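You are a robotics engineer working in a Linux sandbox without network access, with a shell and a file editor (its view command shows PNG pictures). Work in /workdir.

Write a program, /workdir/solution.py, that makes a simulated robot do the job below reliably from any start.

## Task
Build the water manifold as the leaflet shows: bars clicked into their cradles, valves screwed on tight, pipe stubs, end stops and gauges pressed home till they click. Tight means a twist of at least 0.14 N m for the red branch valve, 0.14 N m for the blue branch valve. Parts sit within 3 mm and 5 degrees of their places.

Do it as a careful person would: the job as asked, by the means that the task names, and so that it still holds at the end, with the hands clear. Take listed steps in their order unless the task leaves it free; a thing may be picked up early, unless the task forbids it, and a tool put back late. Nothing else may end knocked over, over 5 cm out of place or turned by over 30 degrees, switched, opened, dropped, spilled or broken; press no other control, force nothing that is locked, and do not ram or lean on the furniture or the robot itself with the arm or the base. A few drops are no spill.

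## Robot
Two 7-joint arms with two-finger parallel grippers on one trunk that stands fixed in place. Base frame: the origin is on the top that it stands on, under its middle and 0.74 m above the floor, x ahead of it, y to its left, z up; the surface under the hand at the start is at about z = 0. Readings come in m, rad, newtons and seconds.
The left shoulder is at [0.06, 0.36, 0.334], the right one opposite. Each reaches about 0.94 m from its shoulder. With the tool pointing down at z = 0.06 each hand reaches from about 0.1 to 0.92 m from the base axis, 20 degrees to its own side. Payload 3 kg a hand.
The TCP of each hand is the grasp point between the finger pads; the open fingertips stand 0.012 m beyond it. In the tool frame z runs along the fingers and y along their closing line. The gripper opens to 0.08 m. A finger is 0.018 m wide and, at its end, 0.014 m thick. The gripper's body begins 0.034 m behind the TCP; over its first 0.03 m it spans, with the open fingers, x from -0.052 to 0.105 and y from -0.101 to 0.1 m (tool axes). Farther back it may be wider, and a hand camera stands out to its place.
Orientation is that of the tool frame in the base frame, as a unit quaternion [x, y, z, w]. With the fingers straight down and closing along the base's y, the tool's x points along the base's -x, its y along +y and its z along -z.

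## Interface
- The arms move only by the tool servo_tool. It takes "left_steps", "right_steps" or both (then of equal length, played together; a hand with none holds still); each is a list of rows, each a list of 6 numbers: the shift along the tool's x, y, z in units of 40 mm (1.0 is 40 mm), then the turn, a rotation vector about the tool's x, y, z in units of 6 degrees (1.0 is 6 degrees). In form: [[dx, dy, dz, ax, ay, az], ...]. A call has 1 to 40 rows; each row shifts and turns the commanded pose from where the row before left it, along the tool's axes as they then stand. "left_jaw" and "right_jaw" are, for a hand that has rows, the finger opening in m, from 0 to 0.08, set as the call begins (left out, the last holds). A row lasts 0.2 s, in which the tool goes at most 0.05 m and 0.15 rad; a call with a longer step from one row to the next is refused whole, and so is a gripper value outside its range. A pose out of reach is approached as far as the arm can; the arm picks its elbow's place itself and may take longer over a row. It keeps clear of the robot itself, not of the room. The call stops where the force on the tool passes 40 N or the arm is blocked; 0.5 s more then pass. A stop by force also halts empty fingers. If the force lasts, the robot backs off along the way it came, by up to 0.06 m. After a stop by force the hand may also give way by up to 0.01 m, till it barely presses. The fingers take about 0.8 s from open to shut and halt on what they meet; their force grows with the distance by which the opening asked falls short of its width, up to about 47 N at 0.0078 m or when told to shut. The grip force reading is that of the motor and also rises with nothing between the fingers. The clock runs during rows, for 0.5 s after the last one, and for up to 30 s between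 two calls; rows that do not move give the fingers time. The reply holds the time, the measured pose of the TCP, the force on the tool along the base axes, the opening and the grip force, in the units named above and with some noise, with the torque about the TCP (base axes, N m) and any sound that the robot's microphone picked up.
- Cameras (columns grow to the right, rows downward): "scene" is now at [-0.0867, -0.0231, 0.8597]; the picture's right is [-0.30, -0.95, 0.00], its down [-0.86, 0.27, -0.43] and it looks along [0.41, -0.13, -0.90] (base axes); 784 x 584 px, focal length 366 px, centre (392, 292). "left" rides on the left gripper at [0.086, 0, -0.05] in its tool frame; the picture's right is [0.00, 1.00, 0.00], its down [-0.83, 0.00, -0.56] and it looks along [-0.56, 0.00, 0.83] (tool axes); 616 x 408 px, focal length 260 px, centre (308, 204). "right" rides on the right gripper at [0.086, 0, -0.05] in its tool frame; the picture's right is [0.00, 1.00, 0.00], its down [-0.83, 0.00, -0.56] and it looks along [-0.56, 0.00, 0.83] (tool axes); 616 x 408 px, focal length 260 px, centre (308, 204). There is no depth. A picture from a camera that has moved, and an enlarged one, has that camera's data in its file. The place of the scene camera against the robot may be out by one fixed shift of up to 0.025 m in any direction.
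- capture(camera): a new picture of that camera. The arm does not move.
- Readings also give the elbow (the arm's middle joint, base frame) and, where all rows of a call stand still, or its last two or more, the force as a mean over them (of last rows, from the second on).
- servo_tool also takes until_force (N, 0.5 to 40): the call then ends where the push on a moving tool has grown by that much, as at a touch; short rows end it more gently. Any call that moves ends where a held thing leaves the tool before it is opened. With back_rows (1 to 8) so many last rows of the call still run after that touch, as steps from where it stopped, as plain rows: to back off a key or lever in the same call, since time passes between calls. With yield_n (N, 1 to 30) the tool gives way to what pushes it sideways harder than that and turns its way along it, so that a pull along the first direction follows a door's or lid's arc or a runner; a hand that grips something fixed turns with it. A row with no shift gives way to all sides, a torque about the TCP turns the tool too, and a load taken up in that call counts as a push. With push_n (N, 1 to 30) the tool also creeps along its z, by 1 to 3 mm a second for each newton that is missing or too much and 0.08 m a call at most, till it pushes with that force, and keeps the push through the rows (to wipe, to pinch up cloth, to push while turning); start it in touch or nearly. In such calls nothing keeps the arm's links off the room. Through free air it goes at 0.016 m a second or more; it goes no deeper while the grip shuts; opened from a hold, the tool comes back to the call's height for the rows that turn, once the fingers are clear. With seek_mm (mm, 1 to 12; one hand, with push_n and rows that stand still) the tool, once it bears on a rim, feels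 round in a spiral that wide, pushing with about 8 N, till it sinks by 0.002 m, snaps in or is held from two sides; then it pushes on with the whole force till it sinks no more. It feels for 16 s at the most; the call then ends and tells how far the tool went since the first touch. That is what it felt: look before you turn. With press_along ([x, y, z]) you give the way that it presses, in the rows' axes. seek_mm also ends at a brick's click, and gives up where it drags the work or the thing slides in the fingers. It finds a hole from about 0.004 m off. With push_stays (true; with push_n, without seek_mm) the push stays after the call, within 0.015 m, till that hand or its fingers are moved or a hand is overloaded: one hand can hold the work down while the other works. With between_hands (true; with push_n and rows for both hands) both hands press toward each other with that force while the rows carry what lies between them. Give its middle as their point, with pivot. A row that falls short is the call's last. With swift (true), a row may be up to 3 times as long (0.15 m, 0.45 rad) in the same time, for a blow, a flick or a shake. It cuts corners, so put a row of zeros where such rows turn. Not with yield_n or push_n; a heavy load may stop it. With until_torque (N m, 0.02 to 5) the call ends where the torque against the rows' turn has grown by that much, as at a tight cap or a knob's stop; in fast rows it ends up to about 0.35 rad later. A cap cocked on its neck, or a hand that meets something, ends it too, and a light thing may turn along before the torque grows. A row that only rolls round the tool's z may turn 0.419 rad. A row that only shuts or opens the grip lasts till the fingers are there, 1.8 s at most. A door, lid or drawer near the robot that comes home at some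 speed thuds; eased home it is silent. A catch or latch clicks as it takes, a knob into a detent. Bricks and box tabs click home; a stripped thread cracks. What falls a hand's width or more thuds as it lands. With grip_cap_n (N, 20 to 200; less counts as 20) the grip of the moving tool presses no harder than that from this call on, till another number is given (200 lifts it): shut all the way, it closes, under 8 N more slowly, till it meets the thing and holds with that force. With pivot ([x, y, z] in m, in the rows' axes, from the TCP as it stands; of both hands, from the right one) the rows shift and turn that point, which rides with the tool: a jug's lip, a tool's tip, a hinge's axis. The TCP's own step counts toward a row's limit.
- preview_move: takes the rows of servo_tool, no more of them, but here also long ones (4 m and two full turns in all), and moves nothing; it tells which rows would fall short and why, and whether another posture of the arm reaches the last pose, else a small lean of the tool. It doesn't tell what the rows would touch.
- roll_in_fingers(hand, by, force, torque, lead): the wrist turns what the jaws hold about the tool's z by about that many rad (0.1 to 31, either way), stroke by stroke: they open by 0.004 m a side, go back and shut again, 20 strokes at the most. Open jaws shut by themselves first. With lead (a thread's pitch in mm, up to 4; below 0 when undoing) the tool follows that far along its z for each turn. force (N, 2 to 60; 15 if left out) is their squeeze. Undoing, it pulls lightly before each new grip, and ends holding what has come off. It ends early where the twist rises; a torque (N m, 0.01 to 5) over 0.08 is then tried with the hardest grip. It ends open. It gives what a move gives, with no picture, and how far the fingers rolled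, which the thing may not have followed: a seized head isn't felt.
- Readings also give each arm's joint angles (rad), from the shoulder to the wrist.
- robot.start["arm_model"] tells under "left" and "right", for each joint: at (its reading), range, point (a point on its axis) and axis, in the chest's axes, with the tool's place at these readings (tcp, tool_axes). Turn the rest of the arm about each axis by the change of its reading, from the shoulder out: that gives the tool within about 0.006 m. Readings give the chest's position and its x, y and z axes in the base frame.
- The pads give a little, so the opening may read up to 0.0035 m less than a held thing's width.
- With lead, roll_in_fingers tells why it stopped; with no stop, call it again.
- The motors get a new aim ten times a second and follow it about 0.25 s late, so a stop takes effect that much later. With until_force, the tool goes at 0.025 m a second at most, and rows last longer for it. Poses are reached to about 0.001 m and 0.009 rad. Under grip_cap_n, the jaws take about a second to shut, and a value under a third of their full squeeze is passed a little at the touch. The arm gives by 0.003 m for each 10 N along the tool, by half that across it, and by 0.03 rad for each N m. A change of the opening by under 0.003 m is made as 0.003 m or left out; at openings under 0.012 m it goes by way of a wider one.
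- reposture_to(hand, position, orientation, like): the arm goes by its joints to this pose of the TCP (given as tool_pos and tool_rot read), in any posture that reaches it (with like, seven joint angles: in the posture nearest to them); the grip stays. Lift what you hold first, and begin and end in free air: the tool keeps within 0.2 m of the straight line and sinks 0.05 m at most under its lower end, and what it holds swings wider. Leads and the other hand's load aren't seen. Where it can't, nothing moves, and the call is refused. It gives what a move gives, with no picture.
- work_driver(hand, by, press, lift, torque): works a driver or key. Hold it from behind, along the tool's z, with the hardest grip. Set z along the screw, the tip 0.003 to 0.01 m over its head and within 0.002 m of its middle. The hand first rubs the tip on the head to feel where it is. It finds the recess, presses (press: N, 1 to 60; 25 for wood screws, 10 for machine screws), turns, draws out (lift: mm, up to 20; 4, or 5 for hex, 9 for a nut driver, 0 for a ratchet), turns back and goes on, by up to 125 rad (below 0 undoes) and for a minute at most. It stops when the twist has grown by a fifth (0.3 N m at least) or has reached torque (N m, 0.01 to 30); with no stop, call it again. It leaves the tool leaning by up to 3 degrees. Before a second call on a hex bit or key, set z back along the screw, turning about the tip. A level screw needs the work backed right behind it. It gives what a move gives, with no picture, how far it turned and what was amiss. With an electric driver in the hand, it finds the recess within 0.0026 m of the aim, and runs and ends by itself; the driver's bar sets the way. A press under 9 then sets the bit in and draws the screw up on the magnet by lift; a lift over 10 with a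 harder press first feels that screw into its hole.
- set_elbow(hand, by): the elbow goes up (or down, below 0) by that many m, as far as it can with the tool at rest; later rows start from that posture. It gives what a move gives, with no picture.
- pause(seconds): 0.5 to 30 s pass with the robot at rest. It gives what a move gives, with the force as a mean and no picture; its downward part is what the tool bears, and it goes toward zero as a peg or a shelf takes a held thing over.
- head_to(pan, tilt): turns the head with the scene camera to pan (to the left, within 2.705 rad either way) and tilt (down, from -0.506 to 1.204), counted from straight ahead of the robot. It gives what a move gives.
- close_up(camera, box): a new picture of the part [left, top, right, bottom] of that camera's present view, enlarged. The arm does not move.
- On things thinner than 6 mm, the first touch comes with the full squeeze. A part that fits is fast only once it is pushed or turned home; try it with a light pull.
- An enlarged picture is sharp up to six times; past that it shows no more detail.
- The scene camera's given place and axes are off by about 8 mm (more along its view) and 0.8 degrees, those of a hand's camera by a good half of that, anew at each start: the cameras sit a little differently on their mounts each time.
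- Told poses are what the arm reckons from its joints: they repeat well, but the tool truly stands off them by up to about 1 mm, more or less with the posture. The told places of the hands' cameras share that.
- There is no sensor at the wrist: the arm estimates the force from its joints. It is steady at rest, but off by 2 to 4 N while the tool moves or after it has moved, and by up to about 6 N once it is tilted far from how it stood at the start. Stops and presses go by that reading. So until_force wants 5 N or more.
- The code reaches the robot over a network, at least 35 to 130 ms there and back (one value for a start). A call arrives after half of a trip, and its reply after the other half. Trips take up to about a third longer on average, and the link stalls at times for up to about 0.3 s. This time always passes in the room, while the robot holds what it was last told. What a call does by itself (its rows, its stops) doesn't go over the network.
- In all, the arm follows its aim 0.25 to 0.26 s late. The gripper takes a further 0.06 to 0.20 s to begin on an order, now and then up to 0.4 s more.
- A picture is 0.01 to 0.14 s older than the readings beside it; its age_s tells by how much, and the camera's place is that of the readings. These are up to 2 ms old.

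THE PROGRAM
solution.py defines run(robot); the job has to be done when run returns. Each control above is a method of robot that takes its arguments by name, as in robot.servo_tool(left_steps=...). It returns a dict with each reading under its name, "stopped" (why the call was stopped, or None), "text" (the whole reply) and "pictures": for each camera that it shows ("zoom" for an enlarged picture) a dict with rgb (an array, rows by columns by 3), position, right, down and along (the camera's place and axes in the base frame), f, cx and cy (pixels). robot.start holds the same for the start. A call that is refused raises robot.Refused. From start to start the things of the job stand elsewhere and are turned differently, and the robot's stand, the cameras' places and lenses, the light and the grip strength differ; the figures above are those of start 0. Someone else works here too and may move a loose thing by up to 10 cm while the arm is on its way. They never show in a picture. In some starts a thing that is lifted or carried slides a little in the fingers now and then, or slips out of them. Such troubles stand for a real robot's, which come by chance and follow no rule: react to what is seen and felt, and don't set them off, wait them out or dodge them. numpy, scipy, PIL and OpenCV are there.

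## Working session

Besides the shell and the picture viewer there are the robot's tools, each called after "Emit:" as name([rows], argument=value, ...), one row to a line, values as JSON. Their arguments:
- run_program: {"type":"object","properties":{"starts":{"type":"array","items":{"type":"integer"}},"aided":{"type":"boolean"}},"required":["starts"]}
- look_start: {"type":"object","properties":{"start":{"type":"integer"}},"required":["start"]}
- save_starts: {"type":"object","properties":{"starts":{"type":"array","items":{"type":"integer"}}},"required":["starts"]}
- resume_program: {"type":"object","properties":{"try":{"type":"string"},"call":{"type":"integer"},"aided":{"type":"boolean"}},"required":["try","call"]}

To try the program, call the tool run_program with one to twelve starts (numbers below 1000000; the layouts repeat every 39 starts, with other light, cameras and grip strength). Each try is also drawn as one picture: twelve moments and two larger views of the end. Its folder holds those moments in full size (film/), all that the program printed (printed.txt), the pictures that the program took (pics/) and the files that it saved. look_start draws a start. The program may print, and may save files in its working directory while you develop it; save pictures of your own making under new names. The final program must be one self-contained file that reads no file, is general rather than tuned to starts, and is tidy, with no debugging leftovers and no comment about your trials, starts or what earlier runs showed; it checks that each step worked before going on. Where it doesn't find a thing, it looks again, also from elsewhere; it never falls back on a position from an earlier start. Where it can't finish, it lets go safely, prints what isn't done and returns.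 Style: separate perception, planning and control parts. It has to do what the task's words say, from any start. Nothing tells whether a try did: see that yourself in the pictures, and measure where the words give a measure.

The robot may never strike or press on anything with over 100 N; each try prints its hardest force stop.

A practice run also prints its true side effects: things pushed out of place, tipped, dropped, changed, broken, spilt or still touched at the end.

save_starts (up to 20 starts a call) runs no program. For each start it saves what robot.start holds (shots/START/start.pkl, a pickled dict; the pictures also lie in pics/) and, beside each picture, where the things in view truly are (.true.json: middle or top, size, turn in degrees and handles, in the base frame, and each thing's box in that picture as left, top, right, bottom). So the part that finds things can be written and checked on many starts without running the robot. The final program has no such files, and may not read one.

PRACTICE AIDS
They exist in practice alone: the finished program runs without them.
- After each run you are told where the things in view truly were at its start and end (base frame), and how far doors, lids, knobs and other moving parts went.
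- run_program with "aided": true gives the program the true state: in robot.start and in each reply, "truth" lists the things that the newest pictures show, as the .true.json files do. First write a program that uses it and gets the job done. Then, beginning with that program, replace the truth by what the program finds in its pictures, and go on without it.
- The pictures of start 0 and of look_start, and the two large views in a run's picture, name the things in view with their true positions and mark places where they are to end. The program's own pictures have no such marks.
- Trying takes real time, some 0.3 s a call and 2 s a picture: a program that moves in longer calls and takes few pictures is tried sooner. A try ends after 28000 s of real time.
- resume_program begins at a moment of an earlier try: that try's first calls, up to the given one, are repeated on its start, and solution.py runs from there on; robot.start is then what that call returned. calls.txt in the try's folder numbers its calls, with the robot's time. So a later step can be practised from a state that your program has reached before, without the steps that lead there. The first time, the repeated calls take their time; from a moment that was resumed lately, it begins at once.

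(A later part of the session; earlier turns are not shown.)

```bash
cd /workdir && cat src/24_fit.py src/26_find.py
```

```text
# ======================================================================================
# Perception: fitting shapes to the colour edges of pictures
# ======================================================================================

FROM_AFAR = np.array([12, 8, 5, 3, 1.5, 0.8]) * MM  # how far off borders are sought, round by round


def outline(view, thing, others, count=260):
    """Visible colour borders of a thing: points, their normals in the picture, inner colours."""
    starts, ends, solids = [], [], []
    for k, solid in enumerate(thing.shape.solids):
        corners = carry(thing.pose, solid.corners)
        if solid.colour != ANY and view.local(corners)[:, 2].min() > 0.01:
            ring = corners[cv2.convexHull(view.project(corners).astype(np.float32), returnPoints=False)[:, 0]]
            starts.append(ring), ends.append(np.roll(ring, -1, 0)), solids.append(np.full(len(ring), k))
    if not starts:
        return np.zeros((0, 3)), np.zeros((0, 2)), np.zeros(0, int)
    starts, ends, solids = np.concatenate(starts), np.concatenate(ends), np.concatenate(solids)
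    step = view.project(ends) - view.project(starts)
    length = np.linalg.norm(step, axis=1) + 1e-9
    total = np.cumsum(length)
    along = np.arange(1, total[-1], max(total[-1] / (2 * count), 2.0))
    edge = np.searchsorted(total, along)
    points = ends[edge] - (ends - starts)[edge] * ((total[edge] - along) / length[edge])[:, None]
    normals = unit(step[edge, ::-1] * [1, -1])
    pixels = view.project(points)
    keep = view.shows(points, 4)
    points, normals, pixels, solids = points[keep], normals[keep], pixels[keep], solids[edge][keep]
    things = [thing] + [o for o in others if o is not thing]
    n = len(points)
    depth, owner, solid, colour = view.trace(
        np.concatenate([pixels - 0.7 * normals, pixels + 0.7 * normals, pixels + 3 * normals]), things)
    inner, outer, beyond = colour[:n], colour[n:2 * n], colour[2 * n:]
    covered = (owner[n:2 * n] > 0) & (depth[n:2 * n] < depth[:n] - 2 * MM)
    keep = (owner[:n] == 0) & (solid[:n] == solids) & (inner != outer) & (inner != beyond) & ~covered
    return points[keep], normals[keep], inner[keep]


def edge_offsets(view, points, normals, inner, reach):
    """How far along its normal each border really lies (pixels), and how clear it is (0..1)."""
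    span = max(reach * view.f / np.median(view.local(points)[:, 2]), 3.0)
    steps = np.linspace(-1.25 * span, 1.25 * span, 2 * int(min(1.25 * span, 30) + 1) + 1)
    profile = view.sample(view.project(points)[:, None] + steps[:, None] * normals[:, None])
    profile = np.take_along_axis(profile, inner[:, None, None], 2)[..., 0]
    fall = profile[:, :-1] - profile[:, 1:]
    places = (steps[:-1] + steps[1:]) / 2
    wide = cv2.boxFilter(fall, -1, (5, 1), normalize=False, borderType=cv2.BORDER_CONSTANT)
    best = (wide * (1 - 0.5 * (places / span) ** 2)).argmax(1)
    window = np.maximum(fall, 0) * (np.abs(np.arange(len(places)) - best[:, None]) <= 3) + 1e-9
    return (window * places).sum(1) / window.sum(1), wide[np.arange(len(best)), best].clip(0, 1)


def edge_terms(view, thing, others, reach):
    """Least-squares terms of a thing's borders: misfit (m), weight, and its slope in a base twist."""
    points, normals, inner = outline(view, thing, others)
    if len(points) < 6:
        return np.zeros(0), np.zeros(0), np.zeros((0, 6))
    offsets, clear = edge_offsets(view, points, normals, inner, reach)
    p = view.local(points)
    misfit = offsets * p[:, 2] / view.f
    across = np.c_[normals, -(normals * p[:, :2]).sum(1) / p[:, 2]] @ view.pose[:3, :3].T
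    scale = max(0.35 * reach, 0.8 * np.median(p[:, 2]) / view.f)
    weight = soft((clear - 0.4) / 0.4) / (1 + (misfit / scale) ** 2) ** 2
    return misfit, weight, np.c_[across, np.cross(points, across)]


def twist_basis(anchor):
    """Matrix that turns a twist in the anchor's frame into a twist in the base frame."""
    R, p = anchor[:3, :3], anchor[:3, 3]
    return np.block([[R, np.cross(p, R.T).T], [np.zeros((3, 3)), R]])


def fit(thing, views, others, anchor, spread, reaches=(6 * MM, 3 * MM, 1.5 * MM, 0.8 * MM)):
    """Moves a thing till its borders lie on those of the pictures; gives the share that does.

    `spread` tells how far it is expected to shift along and turn about the anchor's axes.
    """
    start, spread = thing.pose, np.r_[spread, 0.4 * MM]  # the last unknown lets all borders swell alike
    state, support = np.zeros(7), 0.0
    for reach in reaches:
        for _ in range(2):
            terms = [edge_terms(view, thing, others, reach) for view in views]
            misfit, weight, slope = (np.concatenate(t) for t in zip(*terms))
            if len(misfit) < 6:
                return 0.0
            basis = twist_basis(anchor @ frame(p=state[:3]))
            J = np.c_[slope @ basis, np.ones(len(misfit))] * spread
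            w = weight / (0.25 * reach) ** 2 * min(1.0, 40 / len(misfit))
            scaled = np.divide(state, spread, out=np.zeros(7), where=spread > 0)
            state += spread * np.linalg.solve(J.T @ (J * w[:, None]) + np.eye(7), J.T @ (w * (misfit - state[6])) - scaled)
            thing.pose = anchor @ twist(state[:6]) @ inverse(anchor) @ start
            support = float((weight > 0.03).mean())
    return support


def fit_on_bench(thing, views, others, reaches=(6 * MM, 3 * MM, 1.5 * MM)):
    """Fits a thing that can only slide and turn on a level surface."""
    round_ = thing.kind in ROUND and abs(thing.axis[2]) > 0.99
    spread = (0.01, 0.01, 0, 0, 0, 0 if round_ else 0.2)
    return fit(thing, views, others, frame(p=thing.middle), spread, reaches)


def fit_freely(thing, views, others):
    """Fits a thing that may lie anyhow to views from several sides."""
    return fit(thing, views, others, frame(p=thing.middle), (0.01, 0.01, 0.01, 0.3, 0.3, 0.3), FROM_AFAR)


def fit_in_hand(thing, tool, width, views, others):
    """Fits a held thing, which may have slid or turned between the pads; gives the share of borders found."""
    closing = tool[:3, 1]
    along = unit(np.cross(np.cross(closing, thing.axis if abs(thing.axis @ closing) < 0.7 else tool[:3, 2]), closing))
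    anchor = frame(np.c_[np.cross(closing, along), closing, along], tool[:3, 3])
    swivels = thing.kind == "valve" or (thing.kind == "bar" and width < BAR_TOP - 4 * MM)
    roll, start = 0.15 if swivels else 0.01 * (thing.kind == "bar"), thing.pose
    best = fit(thing, views, others, anchor, (2 * MM, 1 * MM, 0.2 * MM, 0.002, 0.004, roll))
    for turn in np.array([0, 15, -15] if swivels else [0]) * DEG:
        slipped = Thing(thing.kind, thing.colour, spin(along, turn, tool[:3, 3]) @ start)
        support = fit(slipped, views, others, anchor, (4 * MM, 1 * MM, 5 * MM, 0.01, 0.15, roll), FROM_AFAR)
        if support > best + 0.05:
            thing.pose, best = slipped.pose, support
    return best


# Borders of light and dark at a finger's pad (mm, y from its face): two ends, a count, and the way to the dark side.
PAD_BORDERS = [((8.75, 9.45, -4.5), (8.75, 9.35, 9), 16, -EY), ((8.75, 1.5, 10.55), (8.75, 8.5, 10.55), 6, -EZ),
               ((8.75, 10.5, 10.55), (8.75, 13, 10.55), 3, EZ), ((-8.75, 1.5, -5.95), (-8.75, 7.5, -5.95), 6, EZ)]


def fit_to_fingers(pictures, opening, on_tool):
    """Shifts a hand camera's pose on the tool till the fingers' pads lie where its pictures show them."""
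    grey = np.mean([picture["rgb"].mean(-1) for picture in pictures], axis=0, dtype=np.float32)
    level, view = np.sqrt(cv2.GaussianBlur(grey, (0, 0), 0.8)), View(pictures[0], on_tool)
    borders = [(side * (point * MM + opening / 2 * EY), side * dark) for a, b, count, dark in PAD_BORDERS
               for point in np.linspace(a, b, count) for side in np.array([(1, 1, 1), (1, -1, 1)])]
    points, darker = np.swapaxes(borders, 0, 1)
    best = np.zeros(3)
    for step, count in ((1 * MM, 15), (0.3 * MM, 5), (0.08 * MM, 5)):
        tries = best + step * np.array(list(itertools.product(range(-count, count + 1), repeat=3)))
        light, dark = (cv2.remap(level, view.project(points + side * max(step, 0.25 * MM) * darker - tries[:, None])
                                 .astype(np.float32), None, cv2.INTER_LINEAR) for side in (-1, 1))
        best = tries[(light - dark).sum(1).argmax()]
    return shift(*best) @ on_tool


def fit_to_board(views, board, on_tool):
    """Turns a hand camera's pose about the TCP till its views agree on the board, which is fitted too."""
    spread = np.array([0.01, 0.01, 0.01, 0.02, 0.02, 0.05, 0.4 * MM])  # the camera's turn, the board's move, a swell
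    tools, start, state = [view.pose @ inverse(on_tool) for view in views], board.pose, np.zeros(7)
    for reach in np.repeat((12 * MM, 6 * MM, 3 * MM, 1.5 * MM), 3):
        H, g = np.eye(7), -state / spread
        for view, tool in zip(views, tools):
            view.pose = tool @ twist(np.r_[0, 0, 0, state[:3]]) @ on_tool
            misfit, weight, slope = edge_terms(view, board, [], reach)
            J = np.c_[-slope @ twist_basis(tool)[:, 3:], slope @ twist_basis(board.pose)[:, [0, 1, 5]], np.ones(len(slope))]
            w = weight / (0.25 * reach) ** 2 * 40 / max(len(misfit), 40)
            H, g = H + (J * spread).T @ (J * spread * w[:, None]), g + (J * spread).T @ (w * (misfit - state[6]))
        state = state + spread * np.linalg.solve(H, g)
        board.pose = start @ twist(np.r_[state[3:5], 0, 0, 0, state[5]])
    return twist(np.r_[0, 0, 0, state[:3]]) @ on_tool


# How well a seen colour (column) bears out an expected one (row).
LIKENESS = np.array([[1, -1, -1, -1, -1, -1, 0],
                     [-1, 1, 0, 0, 0, 0, 0],
                     [-1, 0, 1, -0.7, -1, -0.3, -0.2],
                     [-1, 0, -0.7, 1, -1, -0.5, -0.3],
                     [-1, -1, -1, -1, 1, -0.5, -0.3],
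                     [-1, -1, -1, -1, -1, 1, 0.2],
                     [0, 0, 0, 0, 0, 0, 0],
                     [0, 0, 0, 0, 0, 0, 0]], np.float32)
TELLING = np.array([0, 1, 1, 2.5, 2.5, 1, 0, 0], np.float32)  # the weight of each colour


def agreement(thing, views, others):
    """How well the pictures bear a thing out (-1..1), and how much of it they show (m2, share).

    Where another thing of the same colour stands behind it, a picture tells nothing.
    """
    others, points = without(others, thing), thing.points[::5]
    score = area = shown = 0.0
    for view in views:
        pixels = view.project(np.r_[points, carry(thing.pose, thing.shape.corners)])
        in_frame = (view.contains(pixels[:len(points)]) & (view.local(points)[:, 2] > 0.01)).mean()
        if in_frame < 0.05:
            continue
        low, high = np.maximum(pixels.min(0), 0), np.minimum(pixels.max(0), view.size - 1)
        step = np.sqrt(np.prod(high - low) / 900)
        grid = np.stack(np.meshgrid(*(np.arange(a, b, step) for a, b in zip(low, high))), -1).reshape(-1, 2)
        depth, _, _, colour = view.trace(grid, [thing])
        on = TELLING[colour] > 0
        grid, depth, colour = grid[on], depth[on], colour[on]
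        other_depth, _, _, other_colour = view.trace(grid, others)
        seen = view.shows(view.eye + view.rays(grid) * depth[:, None]) & (depth < other_depth)
        telling = seen & (colour != other_colour)
        if telling.any():
            weight = (TELLING[colour] * (step * depth / view.f) ** 2)[telling]
            likeness = (view.sample(grid[None, telling])[0] * LIKENESS[colour[telling]]).sum(1).clip(-1, 1)
            score, area, shown = score + weight @ likeness, area + weight.sum(), max(shown, in_frame * seen.mean())
    return score / max(area, 1e-9), area, shown


# ======================================================================================
# Perception: finding things
# ======================================================================================

class Sheet:
    """A view laid flat on a level just above the bench, for matching stencils of the parts."""
    CELL, LEVEL, PAD = 2 * MM, 0.02, 130

    def __init__(self, view, area, known, see_through=False):
        self.eye, self.origin = view.eye, np.asarray(area[0]) - self.PAD * self.CELL
        x, y = np.meshgrid(*(np.arange(a, b, self.CELL) for a, b in zip(*area)))
        points = np.stack([x, y, np.full_like(x, self.LEVEL)], -1)
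        share = view.sample(view.project(points)) * (view.shows(points) & view.steep(points))[..., None]
        self.share = np.pad(share, ((self.PAD, self.PAD), (self.PAD, self.PAD), (0, 0)))
        for thing in known:
            self.blank(thing, see_through and thing.kind != "leaflet")

    def cells(self, points):
        """Where points appear on the sheet."""
        ray = points - self.eye
        on_level = self.eye + ray * (self.LEVEL - self.eye[2]) / np.minimum(ray[..., 2:], -0.01)
        return (on_level[..., :2] - self.origin) / self.CELL

    def blank(self, thing, own_colours=False):
        """Wipes a thing off the sheet, or only the colours that it may show itself."""
        shown = {WOOD: [], BRASS: [BRASS, WHITE], RED: [RED, BRASS], BLUE: [BLUE, WHITE]} if own_colours else {}
        for solid in thing.shape.solids:
            ring = cv2.convexHull(self.cells(carry(thing.pose, solid.corners)).round().astype(np.int32))
            mask = np.zeros(self.share.shape[:2], np.uint8)
            cv2.fillConvexPoly(mask, ring, 1)
            cv2.polylines(mask, [ring], True, 1, 2)
            self.share[mask > 0] *= ~np.isin(range(7), shown.get(solid.colour, range(7)))

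    def stencil(self, shape, pose, colours):
        """Weights for each colour, with a rim that should not show it, and the corner cell."""
        corners = [carry(pose, s.corners) for s in shape.solids]
        cells = [self.cells(c) for c in corners]
        low = np.concatenate(cells).min(0).astype(int) - 4
        size = np.concatenate(cells).max(0).astype(int) + 5 - low
        label = np.zeros(size[::-1] * 2, np.uint8)
        for k in np.argsort([-np.linalg.norm(c.mean(0) - self.eye) for c in corners]):
            ring = cv2.convexHull((cells[k] - low + 0.25).astype(np.float32) * 2)
            cv2.fillConvexPoly(label, (ring * 16).astype(np.int32), int(shape.colours[k]), shift=4)
        rim = cv2.dilate(label, np.ones((11, 11))).astype(bool) & ~cv2.dilate(label, np.ones((3, 3))).astype(bool)
        weights = np.stack([TELLING[c] * (label == c) - 0.6 / len(colours) * rim for c in colours], -1)
        return cv2.resize(weights.astype(np.float32), size.tolist(), interpolation=cv2.INTER_AREA), low

    def matches(self, kind, colour, rests, low, high):
        """For each way of resting, the best place with the middle between two cells: (gain, thing, rest)."""
        shape = shape_of(kind, colour)
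        colours = [c for c in set(shape.colours) if TELLING[c] > 0]
        middle = (low + high) // 2
        place = self.origin + middle * self.CELL
        x0, y0 = np.maximum(low - self.PAD, 0)
        evidence = (self.share[y0:high[1] + self.PAD, x0:high[0] + self.PAD] @ LIKENESS[colours].T).clip(-1, 1)
        found = []
        for rest in rests:
            best = (0.0, None, rest)
            for yaw in np.arange(0, rest.turns - 1e-6, rest.step):
                pose = shift(*place) @ spin(EZ, yaw) @ rest.pose
                weights, corner = self.stencil(shape, pose, colours)
                x, y = corner + low - middle - (x0, y0)
                width, height = weights.shape[1::-1] + high - low
                window = evidence[max(y, 0):y + height, max(x, 0):x + width]
                if window.shape[:2] == (height, width):
                    _, score, _, at = cv2.minMaxLoc(cv2.matchTemplate(window, weights, cv2.TM_CCORR))
                    gain = score - 0.35 * np.abs(weights).sum()
                    if gain > best[0]:
                        best = (gain, Thing(kind, colour, shift(*(at + low - middle) * self.CELL) @ pose), rest)
            if best[1]:
                found.append(best)
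        return found

    def blobs(self, colours):
        """Patches of these colours: first cell, last cell, and the area of each colour (m2)."""
        mask = (self.share[..., colours].sum(-1) > 0.5).astype(np.uint8)
        mask = cv2.morphologyEx(mask, cv2.MORPH_CLOSE, np.ones((3, 3)))
        count, labels, stats, _ = cv2.connectedComponentsWithStats(cv2.morphologyEx(mask, cv2.MORPH_OPEN, np.ones((3, 3))))
        for k in range(1, count):
            x, y, w, h, cells = stats[k]
            if cells >= 40:
                inside = cv2.dilate((labels[y - 3:y + h + 3, x - 3:x + w + 3] == k).astype(np.uint8), np.ones((7, 7)))
                areas = self.share[y - 3:y + h + 3, x - 3:x + w + 3][inside > 0].sum(0) * self.CELL ** 2
                yield np.array([x, y]), np.array([x + w, y + h]), areas

    def guesses(self, kinds):
        """Explains the sheet's coloured patches by things of these kinds: lists of rivals, the best first."""
        colours = list({c for kind in kinds for c in shape_of(*kind).colours if TELLING[c] > 0})
        found, tried = [], set()
        for _ in range(5):
            for low, high, areas in [b for b in self.blobs(colours) if (*b[0], *b[1]) not in tried]:
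                matches = sorted((m for kind, colour in kinds if could_be(kind, colour, areas)
                                  for m in self.matches(kind, colour, rest_poses(kind), low, high)), key=lambda m: -m[0])
                if not matches:
                    tried.add((*low, *high))
                    continue
                rivals = []
                for gain, thing, rest in matches[:4]:
                    if (high - low).max() * self.CELL > 2 * thing.shape.radius + 0.04:
                        cell = ((thing.middle[:2] - self.origin) / self.CELL).astype(int)
                        closer = self.matches(thing.kind, thing.colour, [rest], cell - 8, cell + 8)
                        thing = closer[0][1] if closer else thing
                    rivals += [thing] * int(gain > 0.55 * matches[0][0])
                found.append(rivals)
                self.blank(rivals[0])
        return found


def could_be(kind, colour, areas):
    """Whether a patch holds enough of the colours that a kind of thing must show (mm2)."""
    needs = {"board": {WOOD: 15000}, "rack": {WOOD: 2000}, "bar": {BRASS: 2000, colour: 300},
             "valve": {BRASS: 250, colour: 50}, "end stop": {BRASS: 200}, "gauge": {}}.get(kind, {colour: 400})
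    if kind == "gauge" and areas[WHITE] < 300 * MM ** 2:
        needs = {BRASS: 200}
    return all(areas[c] > a * MM ** 2 for c, a in needs.items())


def overlap(a, b):
    """Whether two things would take up the same room; a stub may stand in a rack."""
    if np.linalg.norm(a.middle - b.middle) > a.shape.radius + b.shape.radius:
        return False
    if "rack" in (a.kind, b.kind) and (a.racked or b.racked):
        return False
    points = np.r_[a.shape.points, a.shape.cores]
    return b.shape.distance(carry(inverse(b.pose) @ a.pose, points)).min() < -4.5 * MM


def merit(thing, views, others, least):
    """How much of the pictures a thing explains; 0 unless one of them bears it out this well."""
    ratings = [agreement(thing, [view], others) for view in views]
    if max(score * (shown > 0.3) for score, _, shown in ratings) < least:
        return 0.0
    if min(score * (shown > 0.7) for score, _, shown in ratings) < -0.5:
        return 0.0
    odd = thing.axis[2] < -0.5 or (thing.kind in ROUND and thing.axis[2] < 0.9)
    return (0.8 if odd else 1.0) * sum((score - 0.2) * size for score, size, _ in ratings)


def choose(rated, known):
    """The best of some rated things that have room beside each other and the known ones."""
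    found = []
    for gain, thing in sorted(rated, key=lambda r: -r[0]):
        if gain > 0 and not any(overlap(thing, o) for o in known + found):
            found.append(thing)
    return found


def discover(views, kinds, known, area, former=()):
    """The things of some kinds (with their colours) beside the known ones; former ones may stay."""
    rated = []
    for thing in former:
        fit_on_bench(thing, views, known + list(former))
        rated.append((1.08 * merit(thing, views, known + list(former), 0.25), thing))
    for view in views:
        guesses = Sheet(view, area, known).guesses(kinds)
        for thing in itertools.chain(*guesses):
            others = known + [rivals[0] for rivals in guesses if not overlap(rivals[0], thing)]
            support = fit_on_bench(thing, [view], others)
            if support > (0.5 if thing.kind == "gauge" else 0.25) and within(thing.middle, area, 0.01):
                rated.append((merit(thing, views, others, 0.55), thing))
    return choose(rated, known)


def find_board(view, known):
    """The board in a view, told from other wood by its cradles; None if it isn't there."""
    for board in discover([view], [("board", WOOD)], known, ((0.05, -0.6), (0.6, 0.6))):
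        score, _, shown = agreement(Thing("board", WOOD, board.pose, Shape(board.shape.solids[1:])), [view], known)
        if score > 0.5 and shown > 0.45:
            return board
    return None


def find_stray(kind, colour, views, known, area):
    """A part that has fallen onto other things, and may lie at any height and slope; None if there is none."""
    def fitness(thing):
        score, size, _ = agreement(thing, views, known)
        return (score - 0.2) * size
    starts, rated = [], []
    for view in views:
        for guess in itertools.chain(*Sheet(view, area, known, see_through=True).guesses([(kind, colour)])):
            ray = (view.eye - guess.middle) / (view.eye - guess.middle)[2]
            raised_guesses = [Thing(kind, colour, shift(*height * ray) @ guess.pose) for height in np.arange(0, 0.1, 0.012)]
            starts.append(max(((fitness(t), t) for t in raised_guesses), key=lambda r: r[0]))
    for _, start in sorted(starts, key=lambda r: -r[0])[:6]:
        across = unit(np.cross(start.pose[:3, 0] if kind == "bar" else start.axis, EZ) + 1e-6 * EX)
        for slope in np.array([0, 1, -1]) * (10 if kind == "bar" else 35) * DEG:
            thing = Thing(kind, colour, spin(across, slope, start.middle) @ start.pose)
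            support = fit_freely(thing, views, known)
            if support > 0.3 and thing.points[:, 2].min() > -4 * MM:
                rated.append((support * merit(thing, views, known, 0.5), thing))
    return next(iter(choose(rated, known)), None)


def at_rest(kind, pose, floor):
    """The pose in which a thing comes to rest on a level floor, let go just above it."""
    def tilt(rest):
        up = rest.pose[2, :3]
        return np.arccos(np.clip(up @ pose[2, :3], -1, 1)) if kind not in ROUND else abs(np.arccos(up[2]) - np.arccos(pose[2, 2].clip(-1, 1)))
    shape, rest = shape_of(kind, RED), min(rest_poses(kind), key=tilt)
    middle = carry(pose, shape.middle)
    along = np.argmin(np.abs(rest.pose[2, :3])) if abs(rest.pose[2, 2]) > 0.9 else 2
    yaw = heading(pose[:3, along]) - heading(rest.pose[:3, along])
    return shift(*middle[:2], floor) @ spin(EZ, yaw) @ rest.pose


def stubs_in(rack, views, known, former):
    """The stubs that stand in a rack's holes, besides the known ones."""
    rated = []
    for x, kind, colour in itertools.product(RACK_HOLES, LENGTHS, ROWS):
        stub = Thing(kind, colour, rack.pose @ shift(x, 0, RACK_FLOOR))
        same = next((f for f in former if (f.kind, f.colour) == (kind, colour) and overlap(f, stub)), None)
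        others = known + [f for f in former if not overlap(f, stub)]
        if same:
            same.pose = stub.pose
        rated.append((1.1 * merit(same, views, others, 0.25), same) if same else (merit(stub, views, others, 0.5), stub))
    return choose(rated, known)


def find_leaflet(views, board):
    """The leaflet behind the board: the pose in which its card's rim parts pale from coloured."""
    corners = shape_of("leaflet", WHITE).solids[0].corners[[0, 2, 3, 1]]
    share = np.linspace(0.02, 0.98, 16)[:, None, None]
    rim = corners + share * (np.roll(corners, -1, 0) - corners)
    inward = unit(np.roll(corners, -2, 0) - np.roll(corners, -1, 0))
    best = np.array([board.pose[0, 3] + 0.24, board.pose[1, 3], 0.0])
    for step, counts in ((0.016, (9, 13, 8)), (0.006, (3, 3, 3)), (0.003, (3, 3, 3))):
        tries = best + step * np.array(list(itertools.product(*(range(-n, n + 1) for n in counts)))) * (1, 1, 3)
        poses = frame(rot(EZ, tries[:, 2]), tries * (1, 1, 0))
        inner, outer = (carry(poses, (rim + side * step * inward).reshape(-1, 3)) for side in (1, -1))
        score = np.zeros(len(tries))
        for view in views:
            pale = [view.sample(view.project(p)) @ np.array([0, 0, 0, 0, 0, 1, 0.7]) for p in (inner, outer)]
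            score += ((pale[0] - pale[1]) * (view.shows(inner) & view.shows(outer))).sum(1)
        best = tries[score.argmax()]
    return Thing("leaflet", WHITE, poses[score.argmax()]) if score.max() > 8 else None
```

```bash
cd /workdir && cat src/30_scene.py src/42_room.py src/44_station.py src/46_grasp.py
```

```text
# ======================================================================================
# Perception: what is known of the room
# ======================================================================================

class Camera:
    """A hand camera, with what has been learnt of its pose on the tool and of its colours."""

    def __init__(self, picture, tool):
        axes = Rotation.from_matrix(np.transpose([picture["right"], picture["down"], picture["along"]]))
        self.on_tool, self.cast = inverse(tool) @ frame(axes.as_matrix(), picture["position"]), 0.0

    def view(self, shot):
        view = View(shot.picture, shot.tool @ self.on_tool, self.cast)
        fingers = hand_shape(round(shot.opening / MM)).solids[:4]
        view.mask_robot([carry(shot.tool, finger.corners) for finger in fingers], shot.balls)
        return view

    def calibrate(self, far, near, board):
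        """Learns from fine shots of the bench and near shots of the board; gives the views of the former."""
        self.cast = colour_cast([shot.picture for shot in far + near])
        self.on_tool = fit_to_fingers([shot.picture for shot in far], np.mean([shot.opening for shot in far]), self.on_tool)
        views = [self.view(shot) for shot in far + near]
        self.on_tool = fit_to_board(views, board, self.on_tool)
        return views[:len(far)]

    def overhead(self, place, yaws):
        """Tool poses that hold the camera at a place, looking straight down."""
        return frame(rot(EZ, yaws) @ np.diag([1.0, -1.0, -1.0]), place) @ inverse(self.on_tool)


@dataclass
class Shot:
    """A picture, with the pose and the opening of its hand, and the balls that cover the arms."""
    picture: dict
    tool: np.ndarray
    opening: float
    balls: np.ndarray


class Scene:
    """The things in the room: fixed ones, loose ones, and those mounted on the board."""

    def __init__(self, feet):
        self.fixed = [Thing("mast", ANY, np.eye(4))] + [Thing("arm foot", ANY, frame(p=foot)) for foot in feet]
        self.unseen = [Thing(kind, ANY, np.eye(4)) for kind in ("clutter", "back of the bench")]
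        self.board, self.loose, self.mounted = None, [], []
        self.bench = np.array([(-0.06, -0.42), (0.8, 0.42)])

    @property
    def things(self):
        return self.fixed + self.mounted + self.loose

    def set_board(self, board):
        self.board = board
        self.fixed.append(board)
        self.bench = board.pose[:2, 3] + np.array([(-0.375, -0.675), (0.515, 0.675)])

    def area(self, middle, reach):
        """The part of the bench round a place, or all of it."""
        return self.bench if middle is None else np.clip(middle[:2] + np.array([[-reach], [reach]]), *self.bench)

    def update(self, views, middle=None, reach=0.0, held=()):
        """Brings the loose things, or those round one place, up to date with new pictures."""
        def known():
            return self.things + list(held)

        def in_sight(thing):
            usable = [view for view in views if view.steep(thing.middle)]
            return within(thing.middle, self.area(middle, reach)) and agreement(thing, usable, known())[2] > 0.4
        former = list(filter(in_sight, self.loose))
        self.loose = [t for t in self.loose if t not in former]
        racks, stubs = [t for t in former if t.kind == "rack"], [t for t in former if t.racked]
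        area = self.area(middle, reach + 0.12)
        self.loose += discover(views, [("rack", WOOD)], known() + stubs, area, racks)
        for rack in [t for t in self.loose if t.kind == "rack"]:
            self.loose += stubs_in(rack, views, known(), stubs)
        self.loose += discover(views, list(PARTS), known(), area, [t for t in former if t not in racks + stubs])

    def confirm(self, thing, views):
        """Fits one loose thing to new pictures, and tells whether they bear it out."""
        fit_on_bench(thing, views, self.things)
        return merit(thing, views, self.things, 0.25) > 0

    def add_strays(self, views, middle=None, reach=0.0):
        """Seeks the missing parts on top of the other things."""
        for kind, colour in self.missing():
            stray = find_stray(kind, colour, views, self.things, self.area(middle, reach))
            self.loose += [stray] if stray else []

    def missing(self):
        return PARTS - Counter((t.kind, t.colour) for t in self.things)

    def on_board(self, thing):
        return self.board.shape.distance(carry(inverse(self.board.pose), [(*thing.middle[:2], BOARD_TOP / 2)]))[0] < 0


# ======================================================================================
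# Planning: free ways for an arm
# ======================================================================================

AMPLE = 30 * MM  # more clearance than this is not worked out
LINK_MARGIN = 12 * MM  # the links keep this much farther off than the hand
SELF_MARGIN = 22 * MM  # the robot keeps this far from itself
ROUND_FOOT = Shape([rod(ANY, 99, 0, 250)], 8 * MM)  # and lets no hand this near to an arm's foot


@dataclass
class Load:
    """What a hand is like on a way: its opening, and the thing in it with its pose in the tool's frame."""
    opening: float
    thing: Thing = None
    hold: np.ndarray = None

    def shape(self):
        return hand_shape(round(self.opening / MM))

    def points(self):
        points = self.thing.shape.points
        return carry(self.hold, points[::1 + len(points) // 300])


def apart(links, tools, load, theirs):
    """Room that an arm's links, hand and load have from other balls of the robot, less the margins."""
    spans = np.linalg.norm(links[:, :, None, :3] - theirs[:, None, :, :3], axis=-1)
    free = (spans - links[:, :, None, 3] - theirs[:, None, :, 3]).min((1, 2)) - SELF_MARGIN
    middles = ((theirs[..., :3] - tools[:, None, :3, 3]) @ tools[:, :3, :3]).reshape(-1, 3)
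    distance = load.shape.distance(middles) - SELF_MARGIN
    if load.thing:
        distance = np.minimum(distance, load.thing.shape.distance(carry(inverse(load.hold), middles)) - LINK_MARGIN)
    return np.minimum(free, (distance.reshape(len(tools), -1) - theirs[..., 3]).min(1))


class Room:
    """What one arm has to keep clear of; the other arm may stand in any of several postures."""

    def __init__(self, arm, things, other_balls, bench):
        self.arm, self.other_balls, self.bench = arm, other_balls, bench
        self.points = np.concatenate([t.points for t in things])
        self.tree = KDTree(self.points)
        self.hand_points = np.concatenate([self.points] + [ROUND_FOOT.points + arm.foot * (1, side, 1) for side in (1, -1)])

    def hand_clearance(self, tools, load):
        """Room between the hand and the things, and between the hand and the bench, for each pose."""
        corners = carry(tools, load.shape.corners)
        low, high = corners.min(1) - AMPLE, corners.max(1) + AMPLE
        points = self.hand_points[((self.hand_points > low.min(0)) & (self.hand_points < high.max(0))).all(1)]
        free = np.full(len(tools), AMPLE)
        for k, T in enumerate(tools):
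            near = points[((points > low[k]) & (points < high[k])).all(1)]
            near = (near - T[:3, 3]) @ T[:3, :3]
            near = near[(np.abs(near - load.shape.middle) < np.ptp(load.shape.corners, axis=0) / 2 + AMPLE).all(1)]
            if len(near):
                free[k] = min(AMPLE, load.shape.distance(near).min())
        return free, corners[..., 2].min(1)

    def nearest(self, points, limit=AMPLE):
        return np.minimum(self.tree.query(points, distance_upper_bound=limit)[0], limit)

    def link_clearance(self, q, load):
        """Room round the links, and between the hand and the robot, less the margins."""
        balls, tools = self.arm.balls(q), self.arm.tool_pose(q)
        links = balls[:, :-len(HAND_BALLS)]
        far = links[:, self.arm.ball_links[:links.shape[1]] >= 2]
        free = (self.nearest(far[..., :3], 0.11) - far[..., 3]).min(1)
        (_, y0), (x1, y1) = self.bench
        outer = balls[:, self.arm.ball_links >= 2]
        x, y, z, r = np.moveaxis(outer, -1, 0)
        beside = np.maximum(np.minimum(y1 + 0.1 - y, y - y0 + 0.1), np.minimum(z - 0.35, y - y0 + 0.33))
        free = np.minimum.reduce([free, (np.minimum(x1 + 0.02 - x, beside) - r).min(1), (far[..., 2] - far[..., 3]).min(1)])
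        from_other = np.full(len(q), -np.inf)
        for theirs in self.other_balls:
            near = from_other < AMPLE
            if near.any():
                from_other[near] = np.maximum(from_other[near], apart(links[near], tools[near], load, theirs[None]))
        from_trunk = apart(links[:, len(ARM_BALLS) - 6:], tools, load, balls[:, self.arm.ball_links <= 1])
        return np.minimum.reduce([free - LINK_MARGIN, from_other, from_trunk])

    def clearance(self, q, load):
        tools = self.arm.tool_pose(q)
        free = [*self.hand_clearance(tools, load), self.link_clearance(q, load)]
        if load.thing:
            points = carry(tools, load.points)
            free += [self.nearest(points).min(1) - 2 * MM, points[..., 2].min(1)]
        return np.minimum.reduce(free)


class Router:
    """Finds a way in joint space that keeps well clear, save near its two ends."""
    WANTED = 24 * MM

    def __init__(self, room, load, start, goal):
        self.room, self.arm, self.load, self.start, self.goal = room, room.arm, load, start, goal
        ends = np.array([start, goal])
        self.end_tools = self.arm.tool_pose(ends)
        self.end_free = room.clearance(ends, load) - 2 * MM
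        self.most_tilt = max(np.arccos(-self.end_tools[:, 2, 2].clip(-1, 1)).max() + 0.3, 1.2)
        self.known = {}

    def steps(self, a, b):
        n = int(np.abs(b - a) @ (0.7, 0.7, 0.5, 0.5, 0.25, 0.25, 0.13) / 0.016) + 2
        return a + np.linspace(0, 1, n)[:, None] * (b - a)

    def free(self, a, b):
        key = a.tobytes() + b.tobytes()
            q = self.steps(a, b)
            self.known[key] = self.all_free(q[len(q) // 2 % 5::5]) and self.all_free(q)

    def all_free(self, q):
        tools = self.arm.tool_pose(q)
        from_ends = np.linalg.norm(tools[:, None, :3, 3] - self.end_tools[:, :3, 3], axis=-1)
        wanted = np.minimum((self.end_free + 0.15 * np.maximum(from_ends - 0.05, 0)).min(1), self.WANTED)
        if self.load.thing:
            over_bench = within(tools[:, :3, 3], self.room.bench)
            if not over_bench.all() or np.arccos(-tools[:, 2, 2].clip(-1, 1)).max() > self.most_tilt:
                return False
        return bool((self.room.clearance(q, self.load) >= wanted).all())

    def ladder(self, q):
        """A posture, and the same with the tool raised ever higher."""
        rungs, tool = [q], self.arm.tool_pose(q)
        for height in (0.04, 0.08, 0.13, 0.19, 0.26):
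            rungs.append(self.arm.follow(rungs[-1][None], raised(tool, height)[None])[0][0])
            if not self.free(rungs[-2], rungs[-1]):
                return rungs[:-1]
        return rungs

    def route(self):
        """Postures from the start to the goal, or None."""
        if self.free(self.start, self.goal):
            return [self.start, self.goal]
        up, down = self.ladder(self.start), self.ladder(self.goal)
        pairs = sorted(itertools.product(range(len(up)), range(len(down))), key=lambda p: sum(p) + max(p))
        for i, j in pairs:
            if self.free(up[i], down[j]):
                return self.shorten(up[:i + 1] + down[j::-1])
        for i, j in pairs[::3]:
            middle = (up[i] + down[j]) / 2
            for q2, q4 in ((0.0, 2.3), (-0.4, 2.3), (-0.6, 2.0)):
                via = np.array([middle[0], q2, 0, q4, 0, np.pi - q4 - q2, middle[6]])
                if self.free(up[i], via) and self.free(via, down[j]):
                    return self.shorten(up[:i + 1] + [via] + down[j::-1])
        return self.grow(up, down)

    def grow(self, up, down):
        """Grows a random tree from each end till the two meet."""
        random = np.random.default_rng(0)
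        trees = [[ladder[:k + 1] for k in range(len(ladder))] for ladder in (up, down)]
        for k in range(500):
            ours, theirs = trees[k % 2], trees[1 - k % 2]
            share = random.random(7)
            aim = share * self.start + (1 - share) * self.goal + random.normal(0, 0.6, 7)
            aim = aim.clip(self.arm.low + 0.05, self.arm.high - 0.05)
            path = min(ours, key=lambda p: np.linalg.norm(p[-1] - aim))
            q = path[-1] + (aim - path[-1]) * min(1, random.uniform(0.2, 1) / np.linalg.norm(aim - path[-1]))
            if self.free(path[-1], q):
                ours.append(path + [q])
                other = min(theirs, key=lambda p: np.linalg.norm(p[-1] - q))
                if self.free(q, other[-1]):
                    whole = ours[-1] + other[::-1]
                    return self.shorten(whole[::-1] if k % 2 else whole)
        return None

    def shorten(self, path):
        short, k = [path[0]], 0
        while k < len(path) - 1:
            k = next(j for j in range(len(path) - 1, k, -1) if j == k + 1 or self.free(path[k], path[j]))
            short.append(path[k])
        return short


# ======================================================================================
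# Planning: where a hand can work
# ======================================================================================

@dataclass
class Station:
    """A tool pose to work at, the posture there, and the one from which the hand comes straight down."""
    hand: str
    tool: np.ndarray
    lift: float
    low: np.ndarray
    posture: np.ndarray
    cost: float

    @property
    def hover(self):
        return raised(self.tool, self.lift)


def crowding(room, tools, load, lift, least=2 * MM):
    """What it costs to bring the hand down to these poses past the things; inf where it can't."""
    cost = np.zeros(len(tools))
    for height in np.r_[0, np.arange(0.02, lift + 0.019, 0.02)]:
        ok = np.flatnonzero(np.isfinite(cost))
        if len(ok):
            free, over_bench = room.hand_clearance(raised(tools[ok], height), load)
            tight = np.where((free > least) & (over_bench > 1.2 * MM), 5 * np.exp(-(free - 2 * MM) / (4 * MM)), np.inf)
            cost[ok] = np.maximum(cost[ok], tight)
    return cost


def stations(room, tools, load, lift, now):
    """The best station for each tool pose, or None; `now` is the arm's present posture."""
    arm, best = room.arm, [None] * len(tools)
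    costs = crowding(room, tools, load, lift)
    usable = np.flatnonzero(np.isfinite(costs))
    if not len(usable):
        return best
    index, q = arm.postures(tools[usable])
    keep = arm.margin(q) > 0.03
    index, q = usable[index[keep]], q[keep]
    travel = 0.03 * ((q - now) ** 2 @ (2, 2, 2, 1, 1, 1, 0.3))
    order = np.lexsort((arm.strain(q) + travel, index))
    index, q, travel = index[order], q[order], travel[order]
    rank = np.arange(len(index)) - np.searchsorted(index, index)
    for first, last in ((0, 2), (2, 8), (8, 32)):
        chosen = np.flatnonzero((rank >= first) & (rank < last) & np.array([b is None for b in best])[index])
        posture, worst = q[chosen], np.zeros(len(chosen))
        for height in np.linspace(0, lift, int(lift / 0.03) + 2):
            if not len(chosen):
                break
            posture, reached = arm.follow(posture, raised(tools[index[chosen]], height))
            free = room.link_clearance(posture, load)
            worst = np.maximum(worst, arm.strain(posture) + 3 * np.exp(-np.maximum(free, 0) / (10 * MM)))
            ok = reached & (arm.margin(posture) > 0.02) & (free > 0)
            chosen, posture, worst = chosen[ok], posture[ok], worst[ok]
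        for k, low, high, cost in zip(index[chosen], q[chosen], posture, worst + travel[chosen] + costs[index[chosen]]):
            if best[k] is None or cost < best[k].cost:
                best[k] = Station(arm.hand, tools[k], lift, low, high, cost)
    return best


def cheapest(options):
    return min((o for o in options if o is not None), key=lambda o: o.cost, default=None)


# ======================================================================================
# Planning: ways to take hold
# ======================================================================================

# How high on a part's axis the TCP lies when it takes the part from above, and the width there.
TOP_GRIPS = {"bar": (41.5 * MM, 20 * MM), "valve": (57 * MM, 24.5 * MM), "short stub": (60 * MM, 16 * MM),
             "long stub": (90 * MM, 16 * MM), "end stop": (18 * MM, 24.8 * MM), "gauge": (33 * MM, 42 * MM)}
LEANS = np.array([0, 15, -15, 30, -30, 45]) * DEG
RIGHTING_LEANS = np.array([44, 39, 48, -28, -23, -31]) * DEG
TIP_GAP = 2.2 * MM  # the fingertips keep this far above what a thing rests on


@dataclass
class Grasp:
    """A tool pose in which a hand takes a thing as it rests."""
    tool: np.ndarray
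    width: float
    cost: float
    lifts: bool = True  # if not, it is only good for sliding the thing
    hold: np.ndarray = None  # the thing's pose in the tool's frame, once the pads have squared it

    @property
    def opening(self):
        return min(self.width + 13 * MM, 80 * MM)


def standing(thing):
    return bool(thing.axis[2] > 0.9)


def finger_reach(lean):
    """How far the fingertips of a leaning hand stand below its TCP, and beside it."""
    c, s = np.cos(lean), abs(np.sin(lean))
    return 12 * MM * c + 9 * MM * s, 12 * MM * s + 9 * MM * c


def grasp_at(place, floor, yaw, lean, width, cost):
    """A grasp with the hand leant toward the yaw (which lifts its camera) and its fingertips above a floor."""
    height = max(place[2], floor + finger_reach(lean)[0] + TIP_GAP)
    return Grasp(frame(pointing_down(yaw) @ rot(EY, lean), (*place[:2], height)), width, cost)


def grasps_from_above(thing, floor):
    """Grasps of the upper end of a thing that stands on either end."""
    height, width = TOP_GRIPS[thing.kind]
    leans, cost = LEANS, 0.0
    if thing.kind == "bar":
        floor, cost = floor + BAR_TOP - 0.5 * MM, 3.0
    elif not standing(thing):
        height, width = 5 * MM, 30 * MM if thing.kind == "valve" else 24.8 * MM
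        leans = np.r_[LEANS, 50 * DEG, 58 * DEG]
    place = carry(thing.pose, height * EZ)
    return [grasp_at(place, floor, yaw, lean, width, cost + 5 * abs(lean)) for lean in leans for yaw in ALL_ROUND]


def grasps_across(thing, floor, place, width, direction, cost):
    """Grasps whose fingers close square to a direction."""
    return [grasp_at(carry(thing.pose, place), floor, heading(direction) + turn, lean, width, cost + 5 * abs(lean))
            for turn in (0, np.pi) for lean in LEANS]


def righting_grasps(thing, floor):
    """Grasps of a lying thing's top end, leant so that a quarter turn of the hand stands it up."""
    height, width = TOP_GRIPS[thing.kind]
    found = []
    for lean in RIGHTING_LEANS:
        beside = finger_reach(lean)[1]
        along = {"bar": BAR_TOP + 2 * MM + beside, "valve": 45.8 * MM + beside, "end stop": 22 * MM}.get(thing.kind, height)
        found.append(grasp_at(carry(thing.pose, along * EZ), floor, heading(thing.axis) + np.pi * (lean < 0), lean,
                              width, 4 * abs(lean - (44 if lean > 0 else -28) * DEG) + (lean < 0)))
    return found


def bar_grasps(bar, floor):
    found = grasps_from_above(bar, floor) if standing(bar) else righting_grasps(bar, floor)
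    for x in np.array([0, 20, -20, 40, -40, 55, -55, 80, -80, 103, -103]) * MM:
        from_stud = abs((x + STUD_PITCH / 2) % STUD_PITCH - STUD_PITCH / 2)
        width = STUD_TOP if from_stud < 12 * MM and not standing(bar) else BAR_TOP
        place = (x, 0, 18 * MM if standing(bar) else width / 2)
        if standing(bar) or not 5 * MM < from_stud < 22 * MM:
            for grasp in grasps_across(bar, floor, place, width, bar.pose[:3, 0], min(abs(x) / 0.028, 2.5) ** 2):
                grasp.lifts = abs(x) < 0.06
                found.append(grasp)
    return found


def lying_grasps(thing, floor):
    height, width = TOP_GRIPS[thing.kind]
    length = thing.shape.corners[:, 2].max()
    found = righting_grasps(thing, floor)
    place = (0, 0, height if thing.kind in ("valve", "gauge") else length / 2)
    found += grasps_across(thing, floor, place, width, thing.axis, 1)
    if thing.kind == "valve":
        found += grasps_across(thing, floor, (0, 0, 1.5 * MM), 31 * MM, thing.axis, 2)
        if abs(thing.pose[2, 0]) < 0.3:
            found += grasps_across(thing, floor, (5.6 * MM, 0, 28 * MM), 37 * MM, thing.axis, 1)
    sideways = np.cross(thing.axis, EZ)
    for aside in (0, 4 * MM, -4 * MM) if length < 72 * MM else ():
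        place = length / 2 * EZ + aside * sideways @ thing.pose[:3, :3]
        found += grasps_across(thing, floor, place, length, sideways, 1.5 + 200 * abs(aside))
    return found


def grasps(thing):
    """All the ways to take a thing, whatever stands round it."""
    ways = bar_grasps if thing.kind == "bar" else grasps_from_above if abs(thing.axis[2]) > 0.8 else lying_grasps
    found = ways(thing, thing.points[:, 2].min())
    for grasp in found:
        hold = inverse(grasp.tool) @ thing.pose
        axis = hold[:3, 2]
        grasp.hold = turn_onto(axis, axis * (EY if abs(axis[1]) > 0.7 else 1 - EY)) @ hold
    return found
```

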